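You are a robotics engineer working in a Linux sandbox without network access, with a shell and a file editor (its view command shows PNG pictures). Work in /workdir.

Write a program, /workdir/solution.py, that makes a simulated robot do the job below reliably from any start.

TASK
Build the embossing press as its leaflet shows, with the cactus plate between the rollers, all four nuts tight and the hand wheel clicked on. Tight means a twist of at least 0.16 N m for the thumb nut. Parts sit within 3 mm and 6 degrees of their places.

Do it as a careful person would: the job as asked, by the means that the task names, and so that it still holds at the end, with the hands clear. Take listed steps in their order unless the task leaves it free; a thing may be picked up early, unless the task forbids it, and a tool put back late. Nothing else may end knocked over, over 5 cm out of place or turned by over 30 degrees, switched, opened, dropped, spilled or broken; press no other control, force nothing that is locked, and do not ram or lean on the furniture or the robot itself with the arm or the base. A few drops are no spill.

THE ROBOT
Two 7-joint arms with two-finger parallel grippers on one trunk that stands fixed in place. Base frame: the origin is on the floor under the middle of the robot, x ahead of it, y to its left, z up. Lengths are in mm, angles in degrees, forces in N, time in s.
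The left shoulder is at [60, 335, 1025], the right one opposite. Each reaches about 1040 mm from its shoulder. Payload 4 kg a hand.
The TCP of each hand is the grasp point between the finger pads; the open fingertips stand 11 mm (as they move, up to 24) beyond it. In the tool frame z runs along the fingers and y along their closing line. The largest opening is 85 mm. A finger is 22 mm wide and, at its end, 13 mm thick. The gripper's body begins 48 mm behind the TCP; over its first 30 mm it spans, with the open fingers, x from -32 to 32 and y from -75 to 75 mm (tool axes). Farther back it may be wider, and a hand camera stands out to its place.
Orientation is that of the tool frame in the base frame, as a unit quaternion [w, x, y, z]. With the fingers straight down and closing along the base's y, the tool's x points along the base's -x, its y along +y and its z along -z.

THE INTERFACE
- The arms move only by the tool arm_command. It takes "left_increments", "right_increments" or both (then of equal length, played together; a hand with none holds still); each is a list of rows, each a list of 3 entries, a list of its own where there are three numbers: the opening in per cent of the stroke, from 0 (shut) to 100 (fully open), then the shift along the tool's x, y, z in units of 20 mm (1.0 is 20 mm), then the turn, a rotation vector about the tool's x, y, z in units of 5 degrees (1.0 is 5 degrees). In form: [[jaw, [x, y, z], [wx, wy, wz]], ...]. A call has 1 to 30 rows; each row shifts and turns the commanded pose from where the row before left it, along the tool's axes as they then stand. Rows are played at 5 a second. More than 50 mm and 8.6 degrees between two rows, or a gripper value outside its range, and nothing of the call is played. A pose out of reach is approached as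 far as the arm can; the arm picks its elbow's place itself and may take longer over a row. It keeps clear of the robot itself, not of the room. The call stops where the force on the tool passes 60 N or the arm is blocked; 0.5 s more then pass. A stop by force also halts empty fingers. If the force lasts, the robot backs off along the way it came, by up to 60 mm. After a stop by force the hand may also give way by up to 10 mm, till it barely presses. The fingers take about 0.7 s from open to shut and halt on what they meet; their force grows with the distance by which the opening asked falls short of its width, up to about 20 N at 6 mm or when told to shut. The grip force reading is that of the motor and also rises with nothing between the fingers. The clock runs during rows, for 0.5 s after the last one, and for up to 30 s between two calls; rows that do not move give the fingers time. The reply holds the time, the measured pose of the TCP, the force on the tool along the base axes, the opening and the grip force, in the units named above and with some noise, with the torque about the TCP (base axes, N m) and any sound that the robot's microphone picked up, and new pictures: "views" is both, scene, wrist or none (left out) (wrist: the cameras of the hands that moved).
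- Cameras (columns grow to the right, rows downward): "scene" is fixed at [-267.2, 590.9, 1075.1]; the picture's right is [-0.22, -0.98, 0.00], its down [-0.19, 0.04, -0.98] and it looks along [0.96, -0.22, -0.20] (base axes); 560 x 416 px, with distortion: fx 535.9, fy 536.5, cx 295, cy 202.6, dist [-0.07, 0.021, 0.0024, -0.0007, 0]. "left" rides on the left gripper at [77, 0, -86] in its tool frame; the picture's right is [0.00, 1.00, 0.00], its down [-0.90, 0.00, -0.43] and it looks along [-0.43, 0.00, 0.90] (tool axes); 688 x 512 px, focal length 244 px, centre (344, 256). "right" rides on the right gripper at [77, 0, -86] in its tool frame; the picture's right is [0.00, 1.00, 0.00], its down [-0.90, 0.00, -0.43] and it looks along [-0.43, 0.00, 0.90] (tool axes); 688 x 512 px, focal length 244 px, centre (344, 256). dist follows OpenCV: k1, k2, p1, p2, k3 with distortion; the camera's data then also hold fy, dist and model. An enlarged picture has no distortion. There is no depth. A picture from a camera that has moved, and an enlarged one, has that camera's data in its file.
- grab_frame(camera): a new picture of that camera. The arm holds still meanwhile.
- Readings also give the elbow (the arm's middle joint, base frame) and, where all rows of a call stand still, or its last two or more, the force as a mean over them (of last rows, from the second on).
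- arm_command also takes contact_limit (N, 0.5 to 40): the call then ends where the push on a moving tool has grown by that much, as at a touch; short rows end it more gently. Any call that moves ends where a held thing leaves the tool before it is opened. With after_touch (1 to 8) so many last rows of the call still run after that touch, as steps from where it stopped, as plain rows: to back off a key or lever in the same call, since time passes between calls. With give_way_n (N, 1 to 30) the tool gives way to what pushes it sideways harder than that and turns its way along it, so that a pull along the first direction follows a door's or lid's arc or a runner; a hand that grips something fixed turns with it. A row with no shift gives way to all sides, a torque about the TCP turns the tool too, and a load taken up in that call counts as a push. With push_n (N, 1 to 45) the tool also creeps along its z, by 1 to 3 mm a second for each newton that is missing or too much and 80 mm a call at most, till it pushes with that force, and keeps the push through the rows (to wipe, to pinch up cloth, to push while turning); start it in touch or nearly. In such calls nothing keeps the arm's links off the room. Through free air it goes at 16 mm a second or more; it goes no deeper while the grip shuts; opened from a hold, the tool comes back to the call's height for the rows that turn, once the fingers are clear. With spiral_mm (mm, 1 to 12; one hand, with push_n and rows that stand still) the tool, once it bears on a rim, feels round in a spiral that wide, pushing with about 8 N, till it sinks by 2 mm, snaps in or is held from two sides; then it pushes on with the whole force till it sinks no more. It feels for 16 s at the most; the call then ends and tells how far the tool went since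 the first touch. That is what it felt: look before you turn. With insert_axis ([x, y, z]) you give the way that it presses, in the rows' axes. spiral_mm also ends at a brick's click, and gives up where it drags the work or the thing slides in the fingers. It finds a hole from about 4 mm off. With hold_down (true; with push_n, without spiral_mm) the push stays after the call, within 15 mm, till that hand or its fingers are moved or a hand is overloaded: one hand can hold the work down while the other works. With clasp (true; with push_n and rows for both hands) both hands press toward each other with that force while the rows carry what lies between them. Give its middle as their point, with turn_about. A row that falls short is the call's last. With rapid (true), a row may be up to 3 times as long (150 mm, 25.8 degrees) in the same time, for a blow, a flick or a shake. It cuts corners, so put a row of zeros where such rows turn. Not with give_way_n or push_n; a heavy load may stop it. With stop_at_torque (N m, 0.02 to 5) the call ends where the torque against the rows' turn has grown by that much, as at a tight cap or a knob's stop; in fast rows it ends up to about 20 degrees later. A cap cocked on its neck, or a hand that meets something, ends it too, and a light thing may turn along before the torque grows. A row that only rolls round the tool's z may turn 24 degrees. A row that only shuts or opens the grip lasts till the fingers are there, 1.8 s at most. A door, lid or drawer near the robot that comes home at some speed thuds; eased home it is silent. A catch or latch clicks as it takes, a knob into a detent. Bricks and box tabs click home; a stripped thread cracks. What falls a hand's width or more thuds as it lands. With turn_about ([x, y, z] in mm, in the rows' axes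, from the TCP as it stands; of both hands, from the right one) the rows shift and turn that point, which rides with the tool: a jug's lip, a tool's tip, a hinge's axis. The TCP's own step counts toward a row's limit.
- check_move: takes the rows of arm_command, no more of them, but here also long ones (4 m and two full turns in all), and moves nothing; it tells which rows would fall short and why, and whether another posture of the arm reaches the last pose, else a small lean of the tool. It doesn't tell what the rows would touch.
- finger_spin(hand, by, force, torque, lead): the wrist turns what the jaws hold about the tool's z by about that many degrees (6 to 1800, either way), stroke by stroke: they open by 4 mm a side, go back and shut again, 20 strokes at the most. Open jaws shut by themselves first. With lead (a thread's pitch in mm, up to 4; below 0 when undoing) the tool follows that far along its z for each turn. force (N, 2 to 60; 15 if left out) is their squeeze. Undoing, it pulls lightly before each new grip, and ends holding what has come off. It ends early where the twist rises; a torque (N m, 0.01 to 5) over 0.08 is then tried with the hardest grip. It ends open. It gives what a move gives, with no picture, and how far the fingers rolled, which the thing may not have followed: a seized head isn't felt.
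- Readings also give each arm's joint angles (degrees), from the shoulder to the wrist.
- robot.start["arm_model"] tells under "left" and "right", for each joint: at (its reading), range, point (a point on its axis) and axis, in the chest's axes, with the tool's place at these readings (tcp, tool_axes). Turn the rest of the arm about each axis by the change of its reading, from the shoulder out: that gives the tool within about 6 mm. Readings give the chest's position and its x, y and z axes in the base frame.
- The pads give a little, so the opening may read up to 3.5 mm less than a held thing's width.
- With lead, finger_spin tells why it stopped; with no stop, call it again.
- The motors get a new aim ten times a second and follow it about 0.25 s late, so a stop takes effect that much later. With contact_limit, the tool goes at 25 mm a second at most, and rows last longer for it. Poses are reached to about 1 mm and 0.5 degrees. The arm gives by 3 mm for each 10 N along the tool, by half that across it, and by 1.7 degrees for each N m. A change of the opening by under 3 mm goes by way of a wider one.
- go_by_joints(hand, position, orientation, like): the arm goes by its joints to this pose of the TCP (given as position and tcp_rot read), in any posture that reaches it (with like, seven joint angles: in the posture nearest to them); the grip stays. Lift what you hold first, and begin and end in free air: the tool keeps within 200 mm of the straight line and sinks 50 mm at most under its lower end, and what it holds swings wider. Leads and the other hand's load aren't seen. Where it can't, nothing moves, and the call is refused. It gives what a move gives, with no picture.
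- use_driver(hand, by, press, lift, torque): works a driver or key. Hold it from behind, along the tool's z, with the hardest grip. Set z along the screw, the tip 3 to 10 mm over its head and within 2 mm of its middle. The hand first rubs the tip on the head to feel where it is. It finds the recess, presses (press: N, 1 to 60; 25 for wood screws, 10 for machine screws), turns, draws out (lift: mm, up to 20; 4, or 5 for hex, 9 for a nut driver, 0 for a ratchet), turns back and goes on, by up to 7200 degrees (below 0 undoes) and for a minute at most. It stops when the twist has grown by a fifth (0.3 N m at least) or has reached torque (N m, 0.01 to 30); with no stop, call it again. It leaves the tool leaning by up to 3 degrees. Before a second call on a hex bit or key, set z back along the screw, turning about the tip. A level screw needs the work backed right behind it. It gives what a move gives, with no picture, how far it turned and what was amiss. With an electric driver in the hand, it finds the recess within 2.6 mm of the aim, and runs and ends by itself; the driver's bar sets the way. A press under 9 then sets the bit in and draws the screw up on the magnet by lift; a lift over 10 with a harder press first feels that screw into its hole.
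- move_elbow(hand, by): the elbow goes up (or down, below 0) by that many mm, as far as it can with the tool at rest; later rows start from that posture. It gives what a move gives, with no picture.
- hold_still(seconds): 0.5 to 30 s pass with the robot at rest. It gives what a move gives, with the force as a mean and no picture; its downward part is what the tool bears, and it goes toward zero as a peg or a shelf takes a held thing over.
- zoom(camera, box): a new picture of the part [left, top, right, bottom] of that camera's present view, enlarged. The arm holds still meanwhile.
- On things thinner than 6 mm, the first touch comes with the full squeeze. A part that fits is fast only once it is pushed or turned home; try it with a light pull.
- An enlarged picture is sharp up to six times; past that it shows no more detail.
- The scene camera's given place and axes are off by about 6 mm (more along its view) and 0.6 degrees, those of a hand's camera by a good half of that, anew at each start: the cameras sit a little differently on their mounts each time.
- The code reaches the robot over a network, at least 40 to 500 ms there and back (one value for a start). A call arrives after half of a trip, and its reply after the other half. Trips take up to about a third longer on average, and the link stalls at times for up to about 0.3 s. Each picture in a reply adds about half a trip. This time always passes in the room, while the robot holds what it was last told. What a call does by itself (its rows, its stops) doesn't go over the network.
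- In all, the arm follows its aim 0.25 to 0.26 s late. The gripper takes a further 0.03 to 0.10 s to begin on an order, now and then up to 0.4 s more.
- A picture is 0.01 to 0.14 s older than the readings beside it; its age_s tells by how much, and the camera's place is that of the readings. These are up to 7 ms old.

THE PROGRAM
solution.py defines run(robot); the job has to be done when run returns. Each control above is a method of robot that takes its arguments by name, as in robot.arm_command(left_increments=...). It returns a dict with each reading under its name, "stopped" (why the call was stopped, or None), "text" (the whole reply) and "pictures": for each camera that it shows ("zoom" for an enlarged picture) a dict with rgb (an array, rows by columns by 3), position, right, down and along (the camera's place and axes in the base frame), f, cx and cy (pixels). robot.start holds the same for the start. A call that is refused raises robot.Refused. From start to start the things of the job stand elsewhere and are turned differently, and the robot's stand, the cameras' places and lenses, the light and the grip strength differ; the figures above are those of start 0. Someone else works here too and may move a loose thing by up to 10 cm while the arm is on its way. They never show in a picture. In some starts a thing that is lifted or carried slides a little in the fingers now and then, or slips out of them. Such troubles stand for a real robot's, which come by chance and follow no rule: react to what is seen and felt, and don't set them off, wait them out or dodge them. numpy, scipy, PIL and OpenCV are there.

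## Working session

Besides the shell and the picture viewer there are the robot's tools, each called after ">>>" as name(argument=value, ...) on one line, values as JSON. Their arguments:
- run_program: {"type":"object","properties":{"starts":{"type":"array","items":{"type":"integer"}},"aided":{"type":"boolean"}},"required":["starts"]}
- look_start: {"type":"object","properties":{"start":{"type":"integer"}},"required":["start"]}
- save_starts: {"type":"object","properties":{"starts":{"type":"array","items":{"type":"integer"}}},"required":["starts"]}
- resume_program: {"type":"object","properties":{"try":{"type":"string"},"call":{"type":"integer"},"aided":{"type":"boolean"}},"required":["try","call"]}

Start 0 reads:
t: 0.0
left_position: [389.7, 499.8, 1129.1]
left_tcp_rot: [-0.001, 0.0, 1.0, 0.0]
left_force: [0.8, -0.5, 1.0]
left_torque: [0.01, -0.01, 0.02]
left_finger_gap: 85.1
left_gripper_force: 0.1
left_joint angles: [-3.4, 7.8, 28.7, 83.7, -3.7, 89.5, -148.1]
left_elbow: [119.0, 339.6, 1443.2]
right_position: [372.5, 49.5, 1046.9]
right_tcp_rot: [-0.001, 0.0, 1.0, -0.001]
right_force: [-0.4, 0.2, 0.5]
right_torque: [-0.02, -0.01, 0.0]
right_finger_gap: 85.1
right_gripper_force: 0.0
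right_joint angles: [50.5, 25.6, 0.2, 73.1, -0.1, 81.4, 129.6]
right_elbow: [179.6, -191.3, 1402.5]
chest position: [-0.3, -0.3, 1024.6]
chest axes: [[1.0, -0.0002, 0.0], [0.0002, 1.0, 0.0], [0.0, 0.0, 1.0]]
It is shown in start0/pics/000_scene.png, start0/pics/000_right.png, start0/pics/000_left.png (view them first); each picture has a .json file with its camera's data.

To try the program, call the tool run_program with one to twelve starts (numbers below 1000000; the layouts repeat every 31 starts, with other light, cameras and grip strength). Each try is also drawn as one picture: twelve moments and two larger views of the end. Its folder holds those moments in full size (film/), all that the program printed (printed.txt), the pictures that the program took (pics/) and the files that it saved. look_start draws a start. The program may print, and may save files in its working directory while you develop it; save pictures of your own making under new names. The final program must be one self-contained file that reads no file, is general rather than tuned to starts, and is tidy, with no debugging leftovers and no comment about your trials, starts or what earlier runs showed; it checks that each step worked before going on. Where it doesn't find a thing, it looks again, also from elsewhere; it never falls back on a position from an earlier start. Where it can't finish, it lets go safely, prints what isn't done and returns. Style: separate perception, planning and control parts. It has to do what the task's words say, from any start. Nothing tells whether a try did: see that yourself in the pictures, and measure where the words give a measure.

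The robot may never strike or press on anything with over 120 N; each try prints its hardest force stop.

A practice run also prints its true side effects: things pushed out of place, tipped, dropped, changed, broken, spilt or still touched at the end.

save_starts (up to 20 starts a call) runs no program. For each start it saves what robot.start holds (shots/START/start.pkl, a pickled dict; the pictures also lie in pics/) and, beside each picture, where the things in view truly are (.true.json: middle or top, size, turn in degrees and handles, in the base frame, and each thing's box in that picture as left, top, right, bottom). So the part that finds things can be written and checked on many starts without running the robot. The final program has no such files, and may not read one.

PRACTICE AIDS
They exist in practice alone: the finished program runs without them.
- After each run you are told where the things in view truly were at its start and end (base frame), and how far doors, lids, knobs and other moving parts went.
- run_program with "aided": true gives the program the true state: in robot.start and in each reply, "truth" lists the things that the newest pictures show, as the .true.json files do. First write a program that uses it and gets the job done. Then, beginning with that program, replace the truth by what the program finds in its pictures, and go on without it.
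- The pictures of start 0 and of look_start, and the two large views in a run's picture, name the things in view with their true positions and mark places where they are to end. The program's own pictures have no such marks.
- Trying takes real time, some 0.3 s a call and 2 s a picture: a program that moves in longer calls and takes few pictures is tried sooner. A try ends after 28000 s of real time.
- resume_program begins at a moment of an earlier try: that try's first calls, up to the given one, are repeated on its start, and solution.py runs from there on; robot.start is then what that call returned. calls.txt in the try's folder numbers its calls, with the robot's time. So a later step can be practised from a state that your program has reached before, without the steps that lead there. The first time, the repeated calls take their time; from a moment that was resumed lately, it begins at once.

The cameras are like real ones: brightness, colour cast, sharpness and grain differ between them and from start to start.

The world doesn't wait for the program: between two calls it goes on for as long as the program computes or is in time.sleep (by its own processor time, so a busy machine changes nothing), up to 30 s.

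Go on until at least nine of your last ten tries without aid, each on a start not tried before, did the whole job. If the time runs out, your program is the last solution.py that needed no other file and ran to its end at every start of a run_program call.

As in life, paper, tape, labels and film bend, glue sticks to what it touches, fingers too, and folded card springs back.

```bash
cd /workdir; ls -laR . | head -60; cat start0/pics/*.json | head -200; nproc; free -g; python3 -c "import sys, numpy, scipy, cv2, PIL; print(sys.version, numpy.__version__, scipy.__version__, cv2.__version__, PIL.__version__)"
```

```text
.:
total 16
drwxr-xr-x  4 agent agent 4096 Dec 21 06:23 .
drwxr-xr-x 22 root  root  4096 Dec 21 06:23 ..
drwxr-xr-x  2 agent agent 4096 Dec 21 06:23 pics
drwxr-xr-x  3 agent agent 4096 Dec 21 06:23 start0

./pics:
total 8
drwxr-xr-x 2 agent agent 4096 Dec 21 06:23 .
drwxr-xr-x 4 agent agent 4096 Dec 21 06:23 ..

./start0:
total 12
drwxr-xr-x 3 agent agent 4096 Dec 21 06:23 .
drwxr-xr-x 4 agent agent 4096 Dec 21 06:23 ..
drwxr-xr-x 2 agent agent 4096 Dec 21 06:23 pics

./start0/pics:
total 1232
drwxr-xr-x 2 agent agent   4096 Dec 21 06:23 .
drwxr-xr-x 3 agent agent   4096 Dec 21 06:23 ..
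-rw-r--r-- 1 agent agent    193 Jan  1  1970 000_left.json
-rw-r--r-- 1 agent agent 453547 Jan  1  1970 000_left.png
-rw-r--r-- 1 agent agent    191 Jan  1  1970 000_right.json
-rw-r--r-- 1 agent agent 491086 Jan  1  1970 000_right.png
-rw-r--r-- 1 agent agent    274 Jan  1  1970 000_scene.json
-rw-r--r-- 1 agent agent 291239 Jan  1  1970 000_scene.png
{"position": [313.1, 499.3, 1213.1], "right": [-0.0001, 1.0, 0.0001], "down": [0.9022, 0.0001, 0.4313], "along": [0.4313, 0.0001, -0.9022], "f": 244.3, "cx": 344.0, "cy": 256.0, "age_s": 0.018}{"position": [296.3, 50.0, 1133.5], "right": [0.001, 1.0, 0.0025], "down": [0.9031, -0.0019, 0.4294], "along": [0.4295, 0.0018, -0.9031], "f": 244.3, "cx": 344.0, "cy": 256.0, "age_s": 0.043}{"position": [-267.2, 590.9, 1075.1], "right": [-0.2206, -0.9754, 0.0], "down": [-0.1948, 0.0441, -0.9799], "along": [0.9557, -0.2161, -0.1997], "f": 535.9, "cx": 295.0, "cy": 202.6, "fy": 536.5, "dist": [-0.07, 0.021, 0.0024, -0.0007, 0], "model": "radial", "age_s": 0.075}2
               total        used        free      shared  buff/cache   available
Mem:               3           0           3           0           0           3
Swap:              0           0           0
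3.13.15 (main, Aug  5 2026, 12:25:43) [GCC 15.3.0] 2.3.5 1.16.1 4.12.0 12.3.0
```

View /workdir/start0/pics/000_scene.png

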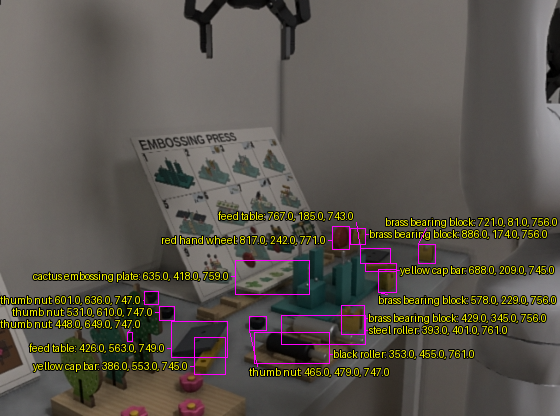

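View /workdir/start0/pics/000_right.png

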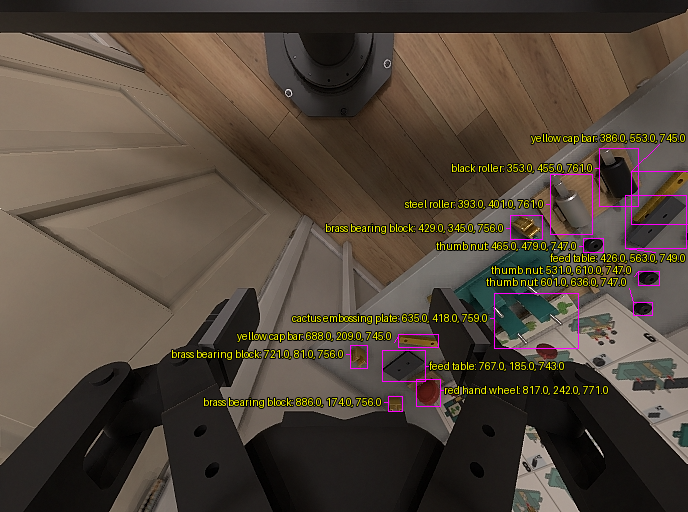

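View /workdir/start0/pics/000_left.png

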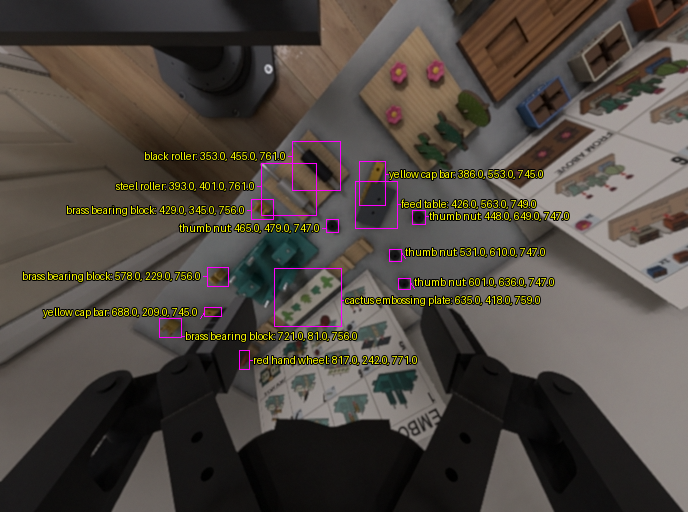

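>>> save_starts(starts=[0,1,2,3,4,5,6,7,8,9,10,11])

```text
shots/0: start.pkl, pics/000_scene.true.json, pics/000_right.true.json, pics/000_left.true.json
shots/1: start.pkl, pics/000_scene.true.json, pics/000_right.true.json, pics/000_left.true.json
shots/2: start.pkl, pics/000_scene.true.json, pics/000_right.true.json, pics/000_left.true.json
shots/3: start.pkl, pics/000_scene.true.json, pics/000_right.true.json, pics/000_left.true.json
shots/4: start.pkl, pics/000_scene.true.json, pics/000_right.true.json, pics/000_left.true.json
shots/5: start.pkl, pics/000_scene.true.json, pics/000_right.true.json, pics/000_left.true.json
shots/6: start.pkl, pics/000_scene.true.json, pics/000_right.true.json, pics/000_left.true.json
shots/7: start.pkl, pics/000_scene.true.json, pics/000_right.true.json, pics/000_left.true.json
shots/8: start.pkl, pics/000_scene.true.json, pics/000_right.true.json, pics/000_left.true.json
shots/9: start.pkl, pics/000_scene.true.json, pics/000_right.true.json, pics/000_left.true.json
shots/10: start.pkl, pics/000_scene.true.json, pics/000_right.true.json, pics/000_left.true.json
shots/11: start.pkl, pics/000_scene.true.json, pics/000_right.true.json, pics/000_left.true.json
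```

>>> look_start(start=1)

```text
t: 0.0
left_position: [575.0, 69.2, 1031.4]
left_tcp_rot: [0.001, -0.001, 1.0, 0.0]
left_force: [0.1, 0.6, 0.9]
left_torque: [-0.02, 0.0, 0.02]
left_finger_gap: 85.4
left_gripper_force: 0.1
left_joint angles: [15.4, 41.2, -27.2, 53.0, 17.6, 89.1, 143.1]
left_elbow: [329.2, 264.0, 1341.6]
right_position: [327.2, -323.1, 1055.7]
right_tcp_rot: [0.001, 0.0, 1.0, 0.0]
right_force: [-0.2, 0.2, 0.4]
right_torque: [-0.02, -0.03, 0.01]
right_finger_gap: 85.1
right_gripper_force: 0.0
right_joint angles: [-104.6, -34.4, -61.3, 108.1, -29.8, 90.1, -131.9]
right_elbow: [113.0, -92.0, 1370.6]
chest position: [0.1, -0.2, 1025.9]
chest axes: [[1.0, 0.0, 0.0], [0.0, 1.0, 0.0], [0.0, 0.0, 1.0]]
pictures: runs/002_start1/pics/000_scene.png, runs/002_start1/pics/000_right.png, runs/002_start1/pics/000_left.png
```

```bash
cd /workdir; cat shots/0/pics/000_left.true.json; echo; python3 -c "
import pickle
d=pickle.load(open('shots/0/start.pkl','rb'))
for k,v in d.items():
    if k=='pictures':
        for c,p in v.items(): print(c,{a:(b if a!='rgb' else b.shape) for a,b in p.items()})
    else: print(k,':',v)
"
```

```text
{"time_s": 0.0, "things": [{"name": "brass bearing block", "centre": [429.0, 345.0, 756.0], "size": [28.0, 19.0, 32.0], "yaw": -129.0, "tilt": 0, "foot_top_z": [740.0, 772.0], "box": [251, 199, 273, 219]}, {"name": "brass bearing block", "centre": [578.0, 229.0, 756.0], "size": [28.0, 19.0, 32.0], "yaw": -50.0, "tilt": 0, "foot_top_z": [740.0, 772.0], "box": [207, 267, 228, 286]}, {"name": "brass bearing block", "centre": [886.0, 174.0, 756.0], "size": [28.0, 19.0, 32.0], "yaw": 93.0, "tilt": 0, "foot_top_z": [740.0, 772.0]}, {"name": "brass bearing block", "centre": [721.0, 81.0, 756.0], "size": [28.0, 19.0, 32.0], "yaw": 48.0, "tilt":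 0, "foot_top_z": [740.0, 772.0], "box": [159, 318, 181, 337]}, {"name": "steel roller", "centre": [393.0, 401.0, 761.0], "size": [26.0, 26.0, 125.0], "yaw": -45.0, "tilt": 90, "foot_top_z": [747.0, 775.0], "box": [261, 163, 316, 215]}, {"name": "black roller", "centre": [353.0, 455.0, 761.0], "size": [26.0, 26.0, 106.0], "yaw": -45.0, "tilt": 90, "foot_top_z": [747.0, 775.0], "box": [292, 141, 340, 190]}, {"name": "cactus embossing plate", "centre": [635.0, 418.0, 759.0], "size": [170.0, 52.0, 6.0], "yaw": -45.0, "tilt": 0, "foot_top_z": [756.0, 762.0], "box": [274, 268, 341, 326]}, {"name": "feed table", "centre": [426.0, 563.0, 749.0], "size": [80.0, 54.0, 6.0], "yaw": 159.0, "tilt": 14, "foot_top_z": [740.0, 759.0], "box": [355, 181, 397, 228]}, {"name": "yellow cap bar", "centre": [688.0, 209.0, 745.0], "size": [84.0, 16.0, 10.0], "yaw": -99.0, "tilt": 0, "foot_top_z": [740.0, 750.0], "box": [204, 307, 221, 316]}, {"name": "feed table", "centre": [767.0, 185.0, 743.0], "size": [80.0, 54.0, 6.0], "yaw": 140.0, "tilt": 0, "foot_top_z": [740.0, 746.0]}, {"name": "yellow cap bar", "centre": [386.0, 553.0, 745.0], "size": [84.0, 16.0, 10.0], "yaw": -21.0, "tilt": 0, "foot_top_z": [740.0, 750.0], "box": [359, 161, 385, 205]}, {"name": "thumb nut", "centre": [601.0, 636.0, 747.0], "size": [24.0, 24.0, 14.0], "yaw": 35.0, "tilt": 0, "foot_top_z": [740.0, 754.0], "box": [398, 278, 410, 289]}, {"name": "thumb nut", "centre": [465.0, 479.0, 747.0], "size": [24.0, 24.0, 14.0], "yaw": 15.0, "tilt": 0, "foot_top_z": [740.0, 754.0], "box": [326, 219, 338, 232]}, {"name": "thumb nut", "centre": [448.0, 649.0, 747.0], "size": [24.0, 24.0, 14.0], "yaw": 29.0, "tilt": 0, "foot_top_z": [740.0, 754.0], "box": [412, 210, 425, 224]}, {"name": "thumb nut", "centre": [531.0, 610.0, 747.0],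 "size": [24.0, 24.0, 14.0], "yaw": 72.0, "tilt": 0, "foot_top_z": [740.0, 754.0], "box": [389, 249, 401, 261]}, {"name": "red hand wheel", "centre": [817.0, 242.0, 771.0], "size": [55.0, 55.0, 22.0], "yaw": -45.0, "tilt": 90, "foot_top_z": [742.0, 801.0], "box": [239, 350, 249, 369]}]}
stopped : None
text : t: 0.0
left_position: [389.7, 499.8, 1129.1]
left_tcp_rot: [-0.001, 0.0, 1.0, 0.0]
left_force: [0.8, -0.5, 1.0]
left_torque: [0.01, -0.01, 0.02]
left_finger_gap: 85.1
left_gripper_force: 0.1
left_joint angles: [-3.4, 7.8, 28.7, 83.7, -3.7, 89.5, -148.1]
left_elbow: [119.0, 339.6, 1443.2]
right_position: [372.5, 49.5, 1046.9]
right_tcp_rot: [-0.001, 0.0, 1.0, -0.001]
right_force: [-0.4, 0.2, 0.5]
right_torque: [-0.02, -0.01, 0.0]
right_finger_gap: 85.1
right_gripper_force: 0.0
right_joint angles: [50.5, 25.6, 0.2, 73.1, -0.1, 81.4, 129.6]
right_elbow: [179.6, -191.3, 1402.5]
chest position: [-0.3, -0.3, 1024.6]
chest axes: [[1.0, -0.0002, 0.0], [0.0002, 1.0, 0.0], [0.0, 0.0, 1.0]]
t : 0.0
left_position : [389.7, 499.8, 1129.1]
left_tcp_rot : [-0.001, 0.0, 1.0, 0.0]
left_force : [0.8, -0.5, 1.0]
left_torque : [0.01, -0.01, 0.02]
left_finger_gap : 85.1
left_gripper_force : 0.1
left_joint angles : [-3.4, 7.8, 28.7, 83.7, -3.7, 89.5, -148.1]
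left_elbow : [119.0, 339.6, 1443.2]
right_position : [372.5, 49.5, 1046.9]
right_tcp_rot : [-0.001, 0.0, 1.0, -0.001]
right_force : [-0.4, 0.2, 0.5]
right_torque : [-0.02, -0.01, 0.0]
right_finger_gap : 85.1
right_gripper_force : 0.0
right_joint angles : [50.5, 25.6, 0.2, 73.1, -0.1, 81.4, 129.6]
right_elbow : [179.6, -191.3, 1402.5]
chest position : [-0.3, -0.3, 1024.6]
chest axes : [[1.0, -0.0002, 0.0], [0.0002, 1.0, 0.0], [0.0, 0.0, 1.0]]
scene {'position': array([-267.2,  590.9, 1075.1]), 'right': array([-0.2206, -0.9754,  0.    ]), 'down': array([-0.1948,  0.0441, -0.9799]), 'along': array([ 0.9557, -0.2161, -0.1997]), 'f': 535.9, 'cx': 295.0, 'cy': 202.6, 'fy': 536.5, 'dist': array([-0.07  ,  0.021 ,  0.0024, -0.0007,  0.    ]), 'model': 'radial', 'age_s': 0.075, 'rgb': (416, 560, 3)}
right {'position': array([ 296.3,   50. , 1133.5]), 'right': array([0.001 , 1.    , 0.0025]), 'down': array([ 0.9031, -0.0019,  0.4294]), 'along': array([ 0.4295,  0.0018, -0.9031]), 'f': 244.3, 'cx': 344.0, 'cy': 256.0, 'age_s': 0.043, 'rgb': (512, 688, 3)}
left {'position': array([ 313.1,  499.3, 1213.1]), 'right': array([-1.e-04,  1.e+00,  1.e-04]), 'down': array([9.022e-01, 1.000e-04, 4.313e-01]), 'along': array([ 4.313e-01,  1.000e-04, -9.022e-01]), 'f': 244.3, 'cx': 344.0, 'cy': 256.0, 'age_s': 0.018, 'rgb': (512, 688, 3)}
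```

View /workdir/runs/002_start1/pics/000_scene.png

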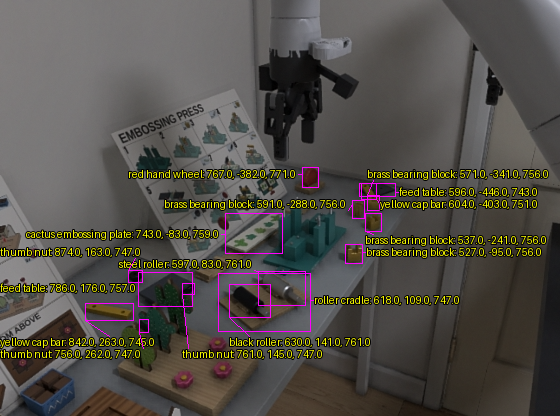

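View /workdir/runs/002_start1/pics/000_left.png

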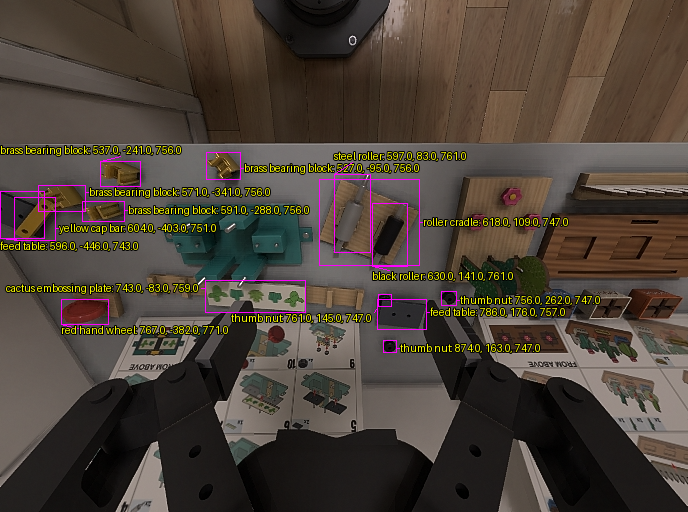

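View /workdir/runs/002_start1/pics/000_right.png

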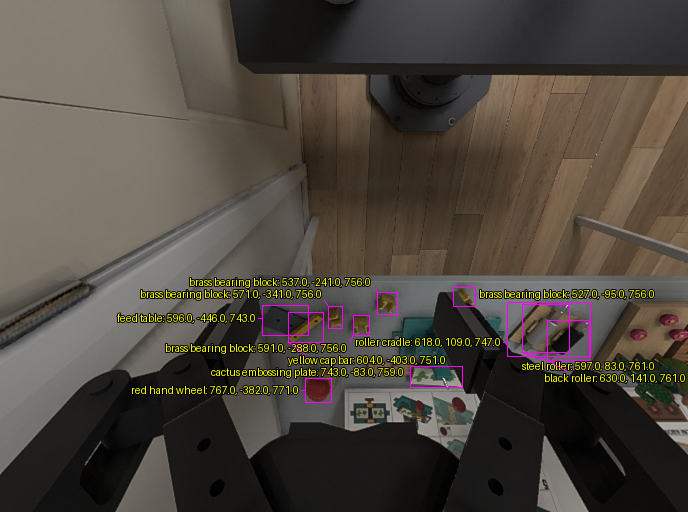

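>>> save_starts(starts=[12,13,14,15,16,17,18,19,20,21,22,23,24,25,26,27,28,29,30])

```text
shots/12: start.pkl, pics/000_scene.true.json, pics/000_right.true.json, pics/000_left.true.json
shots/13: start.pkl, pics/000_scene.true.json, pics/000_right.true.json, pics/000_left.true.json
shots/14: start.pkl, pics/000_scene.true.json, pics/000_right.true.json, pics/000_left.true.json
shots/15: start.pkl, pics/000_scene.true.json, pics/000_right.true.json, pics/000_left.true.json
shots/16: start.pkl, pics/000_scene.true.json, pics/000_right.true.json, pics/000_left.true.json
shots/17: start.pkl, pics/000_scene.true.json, pics/000_right.true.json, pics/000_left.true.json
shots/18: start.pkl, pics/000_scene.true.json, pics/000_right.true.json, pics/000_left.true.json
shots/19: start.pkl, pics/000_scene.true.json, pics/000_right.true.json, pics/000_left.true.json
shots/20: start.pkl, pics/000_scene.true.json, pics/000_right.true.json, pics/000_left.true.json
shots/21: start.pkl, pics/000_scene.true.json, pics/000_right.true.json, pics/000_left.true.json
shots/22: start.pkl, pics/000_scene.true.json, pics/000_right.true.json, pics/000_left.true.json
shots/23: start.pkl, pics/000_scene.true.json, pics/000_right.true.json, pics/000_left.true.json
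shots/24: start.pkl, pics/000_scene.true.json, pics/000_right.true.json, pics/000_left.true.json
shots/25: start.pkl, pics/000_scene.true.json, pics/000_right.true.json, pics/000_left.true.json
shots/26: start.pkl, pics/000_scene.true.json, pics/000_right.true.json, pics/000_left.true.json
shots/27: start.pkl, pics/000_scene.true.json, pics/000_right.true.json, pics/000_left.true.json
shots/28: start.pkl, pics/000_scene.true.json, pics/000_right.true.json, pics/000_left.true.json
shots/29: start.pkl, pics/000_scene.true.json, pics/000_right.true.json, pics/000_left.true.json
shots/30: start.pkl, pics/000_scene.true.json, pics/000_right.true.json, pics/000_left.true.json
```

```bash
cd /workdir; cat > /tmp/lay.py <<'E'
import json,glob,pickle,sys
for s in map(int,sys.argv[1:]):
    th={}
    for c in ['scene','left','right']:
        for t in json.load(open(f'shots/{s}/pics/000_{c}.true.json'))['things']:
            th[(t['name'],tuple(t.get('centre',t.get('top',[]))))]=t
    d=pickle.load(open(f'shots/{s}/start.pkl','rb'))
    print('---',s,d['left_position'],d['right_position'],d['chest position'],d['pictures']['scene']['position'])
    for k in sorted(th):
        t=th[k]; print('  ',{a:b for a,b in t.items() if a!='box'})
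E
python3 /tmp/lay.py 0 1 2 3; python3 -c "
import pickle
d=pickle.load(open('shots/0/start.pkl','rb')); print(d.keys())"
```

```text
--- 0 [389.7, 499.8, 1129.1] [372.5, 49.5, 1046.9] [-0.3, -0.3, 1024.6] [-267.2  590.9 1075.1]
   {'name': 'black roller', 'centre': [353.0, 455.0, 761.0], 'size': [26.0, 26.0, 106.0], 'yaw': -45.0, 'tilt': 90, 'foot_top_z': [747.0, 775.0]}
   {'name': 'brass bearing block', 'centre': [429.0, 345.0, 756.0], 'size': [28.0, 19.0, 32.0], 'yaw': -129.0, 'tilt': 0, 'foot_top_z': [740.0, 772.0]}
   {'name': 'brass bearing block', 'centre': [578.0, 229.0, 756.0], 'size': [28.0, 19.0, 32.0], 'yaw': -50.0, 'tilt': 0, 'foot_top_z': [740.0, 772.0]}
   {'name': 'brass bearing block', 'centre': [721.0, 81.0, 756.0], 'size': [28.0, 19.0, 32.0], 'yaw': 48.0, 'tilt': 0, 'foot_top_z': [740.0, 772.0]}
   {'name': 'brass bearing block', 'centre': [886.0, 174.0, 756.0], 'size': [28.0, 19.0, 32.0], 'yaw': 93.0, 'tilt': 0, 'foot_top_z': [740.0, 772.0]}
   {'name': 'cactus embossing plate', 'centre': [635.0, 418.0, 759.0], 'size': [170.0, 52.0, 6.0], 'yaw': -45.0, 'tilt': 0, 'foot_top_z': [756.0, 762.0]}
   {'name': 'feed table', 'centre': [426.0, 563.0, 749.0], 'size': [80.0, 54.0, 6.0], 'yaw': 159.0, 'tilt': 14, 'foot_top_z': [740.0, 759.0]}
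   {'name': 'feed table', 'centre': [767.0, 185.0, 743.0], 'size': [80.0, 54.0, 6.0], 'yaw': 140.0, 'tilt': 0, 'foot_top_z': [740.0, 746.0]}
   {'name': 'red hand wheel', 'centre': [817.0, 242.0, 771.0], 'size': [55.0, 55.0, 22.0], 'yaw': -45.0, 'tilt': 90, 'foot_top_z': [742.0, 801.0]}
   {'name': 'steel roller', 'centre': [393.0, 401.0, 761.0], 'size': [26.0, 26.0, 125.0], 'yaw': -45.0, 'tilt': 90, 'foot_top_z': [747.0, 775.0]}
   {'name': 'thumb nut', 'centre': [448.0, 649.0, 747.0], 'size': [24.0, 24.0, 14.0], 'yaw': 29.0, 'tilt': 0, 'foot_top_z': [740.0, 754.0]}
   {'name': 'thumb nut', 'centre': [465.0, 479.0, 747.0], 'size': [24.0, 24.0, 14.0], 'yaw': 15.0, 'tilt': 0, 'foot_top_z': [740.0, 754.0]}
   {'name': 'thumb nut', 'centre': [531.0, 610.0, 747.0], 'size': [24.0, 24.0, 14.0], 'yaw': 72.0, 'tilt': 0, 'foot_top_z': [740.0, 754.0]}
   {'name': 'thumb nut', 'centre': [601.0, 636.0, 747.0], 'size': [24.0, 24.0, 14.0], 'yaw': 35.0, 'tilt': 0, 'foot_top_z': [740.0, 754.0]}
   {'name': 'yellow cap bar', 'centre': [386.0, 553.0, 745.0], 'size': [84.0, 16.0, 10.0], 'yaw': -21.0, 'tilt': 0, 'foot_top_z': [740.0, 750.0]}
   {'name': 'yellow cap bar', 'centre': [688.0, 209.0, 745.0], 'size': [84.0, 16.0, 10.0], 'yaw': -99.0, 'tilt': 0, 'foot_top_z': [740.0, 750.0]}
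--- 1 [575.0, 69.2, 1031.4] [327.2, -323.1, 1055.7] [0.1, -0.2, 1025.9] [ 239.1  729.4 1281.2]
   {'name': 'black roller', 'centre': [630.0, 141.0, 761.0], 'size': [26.0, 26.0, 106.0], 'yaw': -111.0, 'tilt': 90, 'foot_top_z': [747.0, 775.0]}
   {'name': 'brass bearing block', 'centre': [527.0, -95.0, 756.0], 'size': [28.0, 19.0, 32.0], 'yaw': 35.0, 'tilt': 0, 'foot_top_z': [740.0, 772.0]}
   {'name': 'brass bearing block', 'centre': [537.0, -241.0, 756.0], 'size': [28.0, 19.0, 32.0], 'yaw': 65.0, 'tilt': 0, 'foot_top_z': [740.0, 772.0]}
   {'name': 'brass bearing block', 'centre': [571.0, -341.0, 756.0], 'size': [28.0, 19.0, 32.0], 'yaw': 17.0, 'tilt': 0, 'foot_top_z': [740.0, 772.0]}
   {'name': 'brass bearing block', 'centre': [591.0, -288.0, 756.0], 'size': [28.0, 19.0, 32.0], 'yaw': -82.0, 'tilt': 0, 'foot_top_z': [740.0, 772.0]}
   {'name': 'cactus embossing plate', 'centre': [743.0, -83.0, 759.0], 'size': [170.0, 52.0, 6.0], 'yaw': -95.0, 'tilt': 0, 'foot_top_z': [756.0, 762.0]}
   {'name': 'feed table', 'centre': [596.0, -446.0, 743.0], 'size': [80.0, 54.0, 6.0], 'yaw': 62.0, 'tilt': 0, 'foot_top_z': [740.0, 746.0]}
   {'name': 'feed table', 'centre': [786.0, 176.0, 757.0], 'size': [80.0, 54.0, 6.0], 'yaw': 82.0, 'tilt': 0, 'foot_top_z': [754.0, 760.0]}
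   {'name': 'red hand wheel', 'centre': [767.0, -382.0, 771.0], 'size': [55.0, 55.0, 22.0], 'yaw': -101.0, 'tilt': 90, 'foot_top_z': [742.0, 801.0]}
   {'name': 'roller cradle', 'centre': [618.0, 109.0, 747.0], 'size': [130.0, 100.0, 14.0], 'yaw': -111.0, 'tilt': 0, 'foot_top_z': [740.0, 754.0]}
   {'name': 'steel roller', 'centre': [597.0, 83.0, 761.0], 'size': [26.0, 26.0, 125.0], 'yaw': -111.0, 'tilt': 90, 'foot_top_z': [747.0, 775.0]}
   {'name': 'thumb nut', 'centre': [756.0, 262.0, 747.0], 'size': [24.0, 24.0, 14.0], 'yaw': -36.0, 'tilt': 0, 'foot_top_z': [740.0, 754.0]}
   {'name': 'thumb nut', 'centre': [761.0, 145.0, 747.0], 'size': [24.0, 24.0, 14.0], 'yaw': 23.0, 'tilt': 0, 'foot_top_z': [740.0, 754.0]}
   {'name': 'thumb nut', 'centre': [874.0, 163.0, 747.0], 'size': [24.0, 24.0, 14.0], 'yaw': 10.0, 'tilt': 0, 'foot_top_z': [740.0, 754.0]}
   {'name': 'yellow cap bar', 'centre': [604.0, -403.0, 751.0], 'size': [84.0, 16.0, 10.0], 'yaw': 130.0, 'tilt': 14, 'foot_top_z': [740.0, 762.0]}
   {'name': 'yellow cap bar', 'centre': [842.0, 263.0, 745.0], 'size': [84.0, 16.0, 10.0], 'yaw': -168.0, 'tilt': 0, 'foot_top_z': [740.0, 750.0]}
--- 2 [543.2, 17.7, 1066.9] [499.3, -379.6, 1057.5] [0.0, 0.7, 1024.3] [ 294.7  737.8 1148.7]
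   {'name': 'black roller', 'centre': [576.0, 160.0, 761.0], 'size': [26.0, 26.0, 106.0], 'yaw': -76.0, 'tilt': 90, 'foot_top_z': [747.0, 775.0]}
   {'name': 'brass bearing block', 'centre': [576.0, -223.0, 756.0], 'size': [28.0, 19.0, 32.0], 'yaw': -27.0, 'tilt': 0, 'foot_top_z': [740.0, 772.0]}
   {'name': 'brass bearing block', 'centre': [584.0, -446.0, 756.0], 'size': [28.0, 19.0, 32.0], 'yaw': -171.0, 'tilt': 0, 'foot_top_z': [740.0, 772.0]}
   {'name': 'brass bearing block', 'centre': [587.0, -288.0, 756.0], 'size': [28.0, 19.0, 32.0], 'yaw': -115.0, 'tilt': 0, 'foot_top_z': [740.0, 772.0]}
   {'name': 'brass bearing block', 'centre': [824.0, -444.0, 756.0], 'size': [28.0, 19.0, 32.0], 'yaw': 160.0, 'tilt': 0, 'foot_top_z': [740.0, 772.0]}
   {'name': 'cactus embossing plate', 'centre': [750.0, -100.0, 759.0], 'size': [170.0, 52.0, 6.0], 'yaw': -90.0, 'tilt': 0, 'foot_top_z': [756.0, 762.0]}
   {'name': 'feed table', 'centre': [686.0, -284.0, 743.0], 'size': [80.0, 54.0, 6.0], 'yaw': -77.0, 'tilt': 0, 'foot_top_z': [740.0, 746.0]}
   {'name': 'feed table', 'centre': [909.0, 178.0, 743.0], 'size': [80.0, 54.0, 6.0], 'yaw': -116.0, 'tilt': 0, 'foot_top_z': [740.0, 746.0]}
   {'name': 'red hand wheel', 'centre': [667.0, -429.0, 771.0], 'size': [55.0, 55.0, 22.0], 'yaw': -117.0, 'tilt': 90, 'foot_top_z': [742.0, 801.0]}
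   {'name': 'steel roller', 'centre': [583.0, 94.0, 761.0], 'size': [26.0, 26.0, 125.0], 'yaw': -76.0, 'tilt': 90, 'foot_top_z': [747.0, 775.0]}
   {'name': 'thumb nut', 'centre': [682.0, 207.0, 747.0], 'size': [24.0, 24.0, 14.0], 'yaw': 5.0, 'tilt': 0, 'foot_top_z': [740.0, 754.0]}
   {'name': 'thumb nut', 'centre': [692.0, 99.0, 747.0], 'size': [24.0, 24.0, 14.0], 'yaw': 12.0, 'tilt': 0, 'foot_top_z': [740.0, 754.0]}
   {'name': 'thumb nut', 'centre': [751.0, 224.0, 747.0], 'size': [24.0, 24.0, 14.0], 'yaw': -4.0, 'tilt': 0, 'foot_top_z': [740.0, 754.0]}
   {'name': 'thumb nut', 'centre': [756.0, 133.0, 747.0], 'size': [24.0, 24.0, 14.0], 'yaw': -21.0, 'tilt': 0, 'foot_top_z': [740.0, 754.0]}
   {'name': 'yellow cap bar', 'centre': [547.0, -82.0, 745.0], 'size': [84.0, 16.0, 10.0], 'yaw': 137.0, 'tilt': 0, 'foot_top_z': [740.0, 750.0]}
   {'name': 'yellow cap bar', 'centre': [672.0, -269.0, 751.0], 'size': [84.0, 16.0, 10.0], 'yaw': 172.0, 'tilt': 0, 'foot_top_z': [746.0, 756.0]}
--- 3 [418.4, 346.1, 1110.1] [373.3, -46.7, 1123.8] [-0.7, 0.1, 1025.0] [-637.3  773.6 1307.9]
   {'name': 'black roller', 'centre': [383.0, 480.0, 761.0], 'size': [26.0, 26.0, 106.0], 'yaw': -36.0, 'tilt': 90, 'foot_top_z': [747.0, 775.0]}
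   {'name': 'brass bearing block', 'centre': [622.0, 156.0, 756.0], 'size': [28.0, 19.0, 32.0], 'yaw': -100.0, 'tilt': 0, 'foot_top_z': [740.0, 772.0]}
   {'name': 'brass bearing block', 'centre': [666.0, 85.0, 756.0], 'size': [28.0, 19.0, 32.0], 'yaw': -34.0, 'tilt': 0, 'foot_top_z': [740.0, 772.0]}
   {'name': 'brass bearing block', 'centre': [736.0, 84.0, 756.0], 'size': [28.0, 19.0, 32.0], 'yaw': -117.0, 'tilt': 0, 'foot_top_z': [740.0, 772.0]}
   {'name': 'brass bearing block', 'centre': [905.0, 150.0, 756.0], 'size': [28.0, 19.0, 32.0], 'yaw': -22.0, 'tilt': 0, 'foot_top_z': [740.0, 772.0]}
   {'name': 'cactus embossing plate', 'centre': [672.0, 389.0, 759.0], 'size': [170.0, 52.0, 6.0], 'yaw': -45.0, 'tilt': 0, 'foot_top_z': [756.0, 762.0]}
   {'name': 'feed table', 'centre': [564.0, 667.0, 751.0], 'size': [80.0, 54.0, 6.0], 'yaw': 38.0, 'tilt': 9, 'foot_top_z': [740.0, 762.0]}
   {'name': 'feed table', 'centre': [692.0, 240.0, 753.0], 'size': [80.0, 54.0, 6.0], 'yaw': -114.0, 'tilt': 0, 'foot_top_z': [750.0, 756.0]}
   {'name': 'red hand wheel', 'centre': [856.0, 199.0, 771.0], 'size': [55.0, 55.0, 22.0], 'yaw': -51.0, 'tilt': 90, 'foot_top_z': [742.0, 801.0]}
   {'name': 'steel roller', 'centre': [431.0, 433.0, 761.0], 'size': [26.0, 26.0, 125.0], 'yaw': -36.0, 'tilt': 90, 'foot_top_z': [747.0, 775.0]}
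   {'name': 'thumb nut', 'centre': [449.0, 583.0, 747.0], 'size': [24.0, 24.0, 14.0], 'yaw': 33.0, 'tilt': 0, 'foot_top_z': [740.0, 754.0]}
   {'name': 'thumb nut', 'centre': [489.0, 539.0, 747.0], 'size': [24.0, 24.0, 14.0], 'yaw': -128.0, 'tilt': 0, 'foot_top_z': [740.0, 754.0]}
   {'name': 'thumb nut', 'centre': [503.0, 669.0, 751.0], 'size': [24.0, 24.0, 14.0], 'yaw': 63.0, 'tilt': 90, 'foot_top_z': [735.0, 767.0]}
   {'name': 'thumb nut', 'centre': [550.0, 620.0, 747.0], 'size': [24.0, 24.0, 14.0], 'yaw': 55.0, 'tilt': 0, 'foot_top_z': [740.0, 754.0]}
   {'name': 'yellow cap bar', 'centre': [473.0, 729.0, 745.0], 'size': [84.0, 16.0, 10.0], 'yaw': -140.0, 'tilt': 0, 'foot_top_z': [740.0, 750.0]}
   {'name': 'yellow cap bar', 'centre': [716.0, 204.0, 745.0], 'size': [84.0, 16.0, 10.0], 'yaw': 97.0, 'tilt': 0, 'foot_top_z': [740.0, 750.0]}
dict_keys(['stopped', 'text', 't', 'left_position', 'left_tcp_rot', 'left_force', 'left_torque', 'left_finger_gap', 'left_gripper_force', 'left_joint angles', 'left_elbow', 'right_position', 'right_tcp_rot', 'right_force', 'right_torque', 'right_finger_gap', 'right_gripper_force', 'right_joint angles', 'right_elbow', 'chest position', 'chest axes', 'pictures'])
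```

```bash
cd /workdir; cat > /tmp/lay2.py <<'E'
import json,glob,pickle,sys
import numpy as np
import matplotlib
E
python3 /tmp/lay2.py; cat > /tmp/lay2.py <<'E'
import json,glob,pickle,sys
import numpy as np
for s in range(31):
    th={}
    for c in ['scene','left','right']:
        for t in json.load(open(f'shots/{s}/pics/000_{c}.true.json'))['things']:
            th[(t['name'],tuple(t.get('centre',t.get('top',[]))))]=t
    d=pickle.load(open(f'shots/{s}/start.pkl','rb'))
    pl=[t for t in th.values() if 'plate' in t['name']]
    print('---',s,len(th),[(t['centre'],t['yaw']) for t in pl], np.round(d['pictures']['scene']['position']))
    for k in sorted(th):
        t=th[k]
        n=t['name']
        if 'roller' in n and 'cradle' not in n or 'wheel' in n:
            if t['tilt']==90 and t['centre'][2] in (761,771): continue
        elif 'plate' in n and t['tilt']==0 and t['centre'][2]==759: continue
        elif t['tilt']==0 and t['foot_top_z'][0]==740 and n in ('brass bearing block','thumb nut','feed table','yellow cap bar','roller cradle'): continue
        print('  ',{a:b for a,b in t.items() if a!='box'})
E
python3 /tmp/lay2.py; pip list 2>/dev/null
```

```text
--- 0 16 [([635.0, 418.0, 759.0], -45.0)] [-267.  591. 1075.]
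   {'name': 'feed table', 'centre': [426.0, 563.0, 749.0], 'size': [80.0, 54.0, 6.0], 'yaw': 159.0, 'tilt': 14, 'foot_top_z': [740.0, 759.0]}
--- 1 16 [([743.0, -83.0, 759.0], -95.0)] [ 239.  729. 1281.]
   {'name': 'feed table', 'centre': [786.0, 176.0, 757.0], 'size': [80.0, 54.0, 6.0], 'yaw': 82.0, 'tilt': 0, 'foot_top_z': [754.0, 760.0]}
   {'name': 'yellow cap bar', 'centre': [604.0, -403.0, 751.0], 'size': [84.0, 16.0, 10.0], 'yaw': 130.0, 'tilt': 14, 'foot_top_z': [740.0, 762.0]}
--- 2 16 [([750.0, -100.0, 759.0], -90.0)] [ 295.  738. 1149.]
   {'name': 'yellow cap bar', 'centre': [672.0, -269.0, 751.0], 'size': [84.0, 16.0, 10.0], 'yaw': 172.0, 'tilt': 0, 'foot_top_z': [746.0, 756.0]}
--- 3 16 [([672.0, 389.0, 759.0], -45.0)] [-637.  774. 1308.]
   {'name': 'feed table', 'centre': [564.0, 667.0, 751.0], 'size': [80.0, 54.0, 6.0], 'yaw': 38.0, 'tilt': 9, 'foot_top_z': [740.0, 762.0]}
   {'name': 'feed table', 'centre': [692.0, 240.0, 753.0], 'size': [80.0, 54.0, 6.0], 'yaw': -114.0, 'tilt': 0, 'foot_top_z': [750.0, 756.0]}
   {'name': 'thumb nut', 'centre': [503.0, 669.0, 751.0], 'size': [24.0, 24.0, 14.0], 'yaw': 63.0, 'tilt': 90, 'foot_top_z': [735.0, 767.0]}
--- 4 16 [([571.0, 486.0, 759.0], 131.0)] [-355.  742. 1201.]
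   {'name': 'feed table', 'centre': [450.0, 758.0, 750.0], 'size': [80.0, 54.0, 6.0], 'yaw': -109.0, 'tilt': 10, 'foot_top_z': [740.0, 760.0]}
   {'name': 'feed table', 'centre': [596.0, 338.0, 748.0], 'size': [80.0, 54.0, 6.0], 'yaw': -138.0, 'tilt': 10, 'foot_top_z': [740.0, 756.0]}
   {'name': 'thumb nut', 'centre': [414.0, 768.0, 750.0], 'size': [24.0, 24.0, 14.0], 'yaw': 51.0, 'tilt': 47, 'foot_top_z': [735.0, 766.0]}
--- 5 16 [([525.0, -534.0, 759.0], -136.0)] [ 600.  390. 1166.]
--- 6 16 [([637.0, 495.0, 759.0], -45.0)] [-354.  782. 1229.]
--- 7 16 [([734.0, -122.0, 759.0], -89.0)] [  74.  564. 1318.]
   {'name': 'feed table', 'centre': [559.0, -405.0, 753.0], 'size': [80.0, 54.0, 6.0], 'yaw': -146.0, 'tilt': 13, 'foot_top_z': [740.0, 765.0]}
   {'name': 'feed table', 'centre': [758.0, 122.0, 750.0], 'size': [80.0, 54.0, 6.0], 'yaw': 5.0, 'tilt': 9, 'foot_top_z': [740.0, 761.0]}
--- 8 16 [([481.0, -565.0, 759.0], -131.0)] [ 623.  835. 1148.]
   {'name': 'feed table', 'centre': [669.0, -337.0, 752.0], 'size': [80.0, 54.0, 6.0], 'yaw': 52.0, 'tilt': 16, 'foot_top_z': [740.0, 764.0]}
   {'name': 'pink blossom', 'centre': [652.0, -204.0, 769.0], 'size': [25.0, 25.0, 14.0], 'yaw': -45.0, 'tilt': 0, 'foot_top_z': [762.0, 776.0]}
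   {'name': 'pink blossom', 'centre': [654.0, -149.0, 769.0], 'size': [25.0, 25.0, 14.0], 'yaw': -45.0, 'tilt': 0, 'foot_top_z': [762.0, 776.0]}
   {'name': 'wheel block', 'centre': [323.0, -797.0, 747.0], 'size': [70.0, 50.0, 14.0], 'yaw': -118.0, 'tilt': 0, 'foot_top_z': [740.0, 754.0]}
--- 9 16 [([597.0, 536.0, 759.0], -43.0)] [-462.  610. 1099.]
   {'name': 'feed table', 'centre': [483.0, 846.0, 751.0], 'size': [80.0, 54.0, 6.0], 'yaw': 154.0, 'tilt': 17, 'foot_top_z': [740.0, 762.0]}
--- 10 16 [([624.0, 510.0, 759.0], 137.0)] [-638.  925. 1277.]
   {'name': 'feed table', 'centre': [412.0, 760.0, 752.0], 'size': [80.0, 54.0, 6.0], 'yaw': 55.0, 'tilt': 20, 'foot_top_z': [740.0, 764.0]}
--- 11 16 [([653.0, 454.0, 759.0], -49.0)] [-274.  725. 1311.]
   {'name': 'feed table', 'centre': [755.0, 337.0, 759.0], 'size': [80.0, 54.0, 6.0], 'yaw': -49.0, 'tilt': 0, 'foot_top_z': [756.0, 762.0]}
--- 12 16 [([586.0, 469.0, 759.0], -41.0)] [-283.  695. 1328.]
   {'name': 'feed table', 'centre': [502.0, 777.0, 750.0], 'size': [80.0, 54.0, 6.0], 'yaw': 28.0, 'tilt': 16, 'foot_top_z': [740.0, 760.0]}
--- 13 16 [([531.0, -519.0, 759.0], -133.0)] [ 415.  807. 1236.]
   {'name': 'embossing press leaflet', 'centre': [631.0, -631.0, 873.0], 'size': [420.0, 193.0, 265.0], 'yaw': -135.0, 'tilt': 0, 'foot_top_z': [740.0, 1005.0]}
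   {'name': 'feed table', 'centre': [667.0, -350.0, 758.0], 'size': [80.0, 54.0, 6.0], 'yaw': 63.0, 'tilt': 2, 'foot_top_z': [753.0, 763.0]}
--- 14 16 [([652.0, 466.0, 759.0], -44.0)] [-588.  892. 1420.]
   {'name': 'feed table', 'centre': [551.0, 798.0, 753.0], 'size': [80.0, 54.0, 6.0], 'yaw': -131.0, 'tilt': 0, 'foot_top_z': [750.0, 756.0]}
   {'name': 'feed table', 'centre': [685.0, 309.0, 750.0], 'size': [80.0, 54.0, 6.0], 'yaw': 55.0, 'tilt': 14, 'foot_top_z': [740.0, 760.0]}
--- 15 16 [([601.0, 459.0, 759.0], -45.0)] [-329.  649. 1228.]
   {'name': 'embossing press leaflet', 'centre': [702.0, 560.0, 873.0], 'size': [420.0, 193.0, 265.0], 'yaw': -45.0, 'tilt': 0, 'foot_top_z': [740.0, 1005.0]}
   {'name': 'feed table', 'centre': [442.0, 718.0, 757.0], 'size': [80.0, 54.0, 6.0], 'yaw': -162.0, 'tilt': 0, 'foot_top_z': [754.0, 760.0]}
   {'name': 'feed table', 'centre': [476.0, 286.0, 753.0], 'size': [80.0, 54.0, 6.0], 'yaw': -55.0, 'tilt': 0, 'foot_top_z': [750.0, 756.0]}
--- 16 16 [([550.0, 512.0, 759.0], -43.0)] [-432.  527. 1082.]
   {'name': 'feed table', 'centre': [392.0, 630.0, 756.0], 'size': [80.0, 54.0, 6.0], 'yaw': 147.0, 'tilt': 19, 'foot_top_z': [740.0, 772.0]}
--- 17 16 [([750.0, -100.0, 759.0], -90.0)] [ -28.  714. 1216.]
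   {'name': 'feed table', 'centre': [564.0, -185.0, 750.0], 'size': [80.0, 54.0, 6.0], 'yaw': 35.0, 'tilt': 8, 'foot_top_z': [740.0, 760.0]}
--- 18 16 [([672.0, 459.0, 759.0], -45.0)] [-248.  665. 1253.]
   {'name': 'feed table', 'centre': [478.0, 371.0, 749.0], 'size': [80.0, 54.0, 6.0], 'yaw': -76.0, 'tilt': 7, 'foot_top_z': [740.0, 757.0]}
   {'name': 'feed table', 'centre': [781.0, 350.0, 759.0], 'size': [80.0, 54.0, 6.0], 'yaw': -45.0, 'tilt': 0, 'foot_top_z': [756.0, 762.0]}
--- 19 16 [([563.0, 486.0, 759.0], -44.0)] [-360.  700. 1197.]
   {'name': 'feed table', 'centre': [411.0, 596.0, 758.0], 'size': [80.0, 54.0, 6.0], 'yaw': -44.0, 'tilt': 21, 'foot_top_z': [740.0, 775.0]}
--- 20 16 [([753.0, -92.0, 759.0], -89.0)] [ 172.  682. 1311.]
   {'name': 'feed table', 'centre': [821.0, 167.0, 757.0], 'size': [80.0, 54.0, 6.0], 'yaw': -21.0, 'tilt': 0, 'foot_top_z': [754.0, 760.0]}
--- 21 16 [([637.0, 495.0, 759.0], -45.0)] [-334.  610. 1248.]
   {'name': 'feed table', 'centre': [462.0, 791.0, 757.0], 'size': [80.0, 54.0, 6.0], 'yaw': 31.0, 'tilt': 0, 'foot_top_z': [754.0, 760.0]}
   {'name': 'pegged tall cactus half', 'centre': [327.0, 705.0, 806.0], 'size': [67.0, 5.0, 124.0], 'yaw': 45.0, 'tilt': 3, 'foot_top_z': [744.0, 868.0]}
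--- 22 16 [([610.0, 425.0, 759.0], 129.0)] [-341.  570. 1158.]
   {'name': 'feed table', 'centre': [453.0, 422.0, 748.0], 'size': [80.0, 54.0, 6.0], 'yaw': 45.0, 'tilt': 11, 'foot_top_z': [740.0, 756.0]}
--- 23 16 [([599.0, 480.0, 759.0], -46.0)] [-326.  559. 1273.]
   {'name': 'feed table', 'centre': [486.0, 376.0, 750.0], 'size': [80.0, 54.0, 6.0], 'yaw': -171.0, 'tilt': 8, 'foot_top_z': [740.0, 759.0]}
   {'name': 'feed table', 'centre': [701.0, 256.0, 749.0], 'size': [80.0, 54.0, 6.0], 'yaw': -127.0, 'tilt': 7, 'foot_top_z': [740.0, 757.0]}
--- 24 16 [([563.0, 475.0, 759.0], -45.0)] [-450.  606. 1108.]
   {'name': 'feed table', 'centre': [399.0, 836.0, 751.0], 'size': [80.0, 54.0, 6.0], 'yaw': -144.0, 'tilt': 11, 'foot_top_z': [740.0, 763.0]}
   {'name': 'feed table', 'centre': [735.0, 201.0, 749.0], 'size': [80.0, 54.0, 6.0], 'yaw': 101.0, 'tilt': 8, 'foot_top_z': [740.0, 759.0]}
--- 25 16 [([540.0, 513.0, 759.0], -46.0)] [-449.  562. 1130.]
   {'name': 'embossing press leaflet', 'centre': [658.0, 604.0, 873.0], 'size': [420.0, 193.0, 265.0], 'yaw': -45.0, 'tilt': 0, 'foot_top_z': [740.0, 1005.0]}
   {'name': 'feed table', 'centre': [350.0, 759.0, 757.0], 'size': [80.0, 54.0, 6.0], 'yaw': -34.0, 'tilt': 17, 'foot_top_z': [740.0, 773.0]}
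   {'name': 'feed table', 'centre': [483.0, 305.0, 749.0], 'size': [80.0, 54.0, 6.0], 'yaw': -31.0, 'tilt': 12, 'foot_top_z': [740.0, 757.0]}
--- 26 16 [([750.0, -150.0, 759.0], -90.0)] [ 117.  545. 1132.]
   {'name': 'feed table', 'centre': [757.0, 136.0, 752.0], 'size': [80.0, 54.0, 6.0], 'yaw': 172.0, 'tilt': 12, 'foot_top_z': [740.0, 764.0]}
--- 27 16 [([599.0, 442.0, 759.0], -47.0)] [-296.  737. 1320.]
--- 28 16 [([742.0, -121.0, 759.0], -87.0)] [ 297.  645. 1270.]
   {'name': 'feed table', 'centre': [644.0, -36.0, 751.0], 'size': [80.0, 54.0, 6.0], 'yaw': 161.0, 'tilt': 13, 'foot_top_z': [740.0, 762.0]}
--- 29 16 [([717.0, -108.0, 757.0], 95.0)] [ 171.  640. 1250.]
   {'name': 'cactus embossing plate', 'centre': [717.0, -108.0, 757.0], 'size': [170.0, 52.0, 6.0], 'yaw': 95.0, 'tilt': 33, 'foot_top_z': [740.0, 773.0]}
   {'name': 'feed table', 'centre': [582.0, -256.0, 753.0], 'size': [80.0, 54.0, 6.0], 'yaw': -174.0, 'tilt': 0, 'foot_top_z': [750.0, 756.0]}
--- 30 16 [([727.0, -63.0, 759.0], 87.0)] [ 130.  636. 1261.]
   {'name': 'feed table', 'centre': [746.0, -305.0, 759.0], 'size': [80.0, 54.0, 6.0], 'yaw': -86.0, 'tilt': 0, 'foot_top_z': [756.0, 762.0]}
   {'name': 'feed table', 'centre': [908.0, 186.0, 753.0], 'size': [80.0, 54.0, 6.0], 'yaw': 12.0, 'tilt': 0, 'foot_top_z': [750.0, 756.0]}Traceback (most recent call last):
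  File "/tmp/lay2.py", line 3, in <module>
    import matplotlib
ModuleNotFoundError: No module named 'matplotlib'
```

```bash
cd /workdir; mkdir -p dev view; cat > /tmp/m.py <<'E'
import cv2,numpy as np
def sheet(ss,c,name):
    ims=[]
    for s in ss:
        im=cv2.imread(f'shots/{s}/pics/000_{c}.png'); cv2.putText(im,str(s),(5,25),0,0.9,(0,255,255),2); ims.append(im)
    rows=[np.hstack(ims[i:i+3]) for i in range(0,len(ims),3)]
    cv2.imwrite(name,np.vstack(rows))
sheet([2,3,4,5,7,8,13,28,29],'scene','view/s1.png')
sheet([2,3,4,5,7,8,13,28,29],'left','view/s2.png')
E
python3 /tmp/m.py
```

```text
(no output)
```

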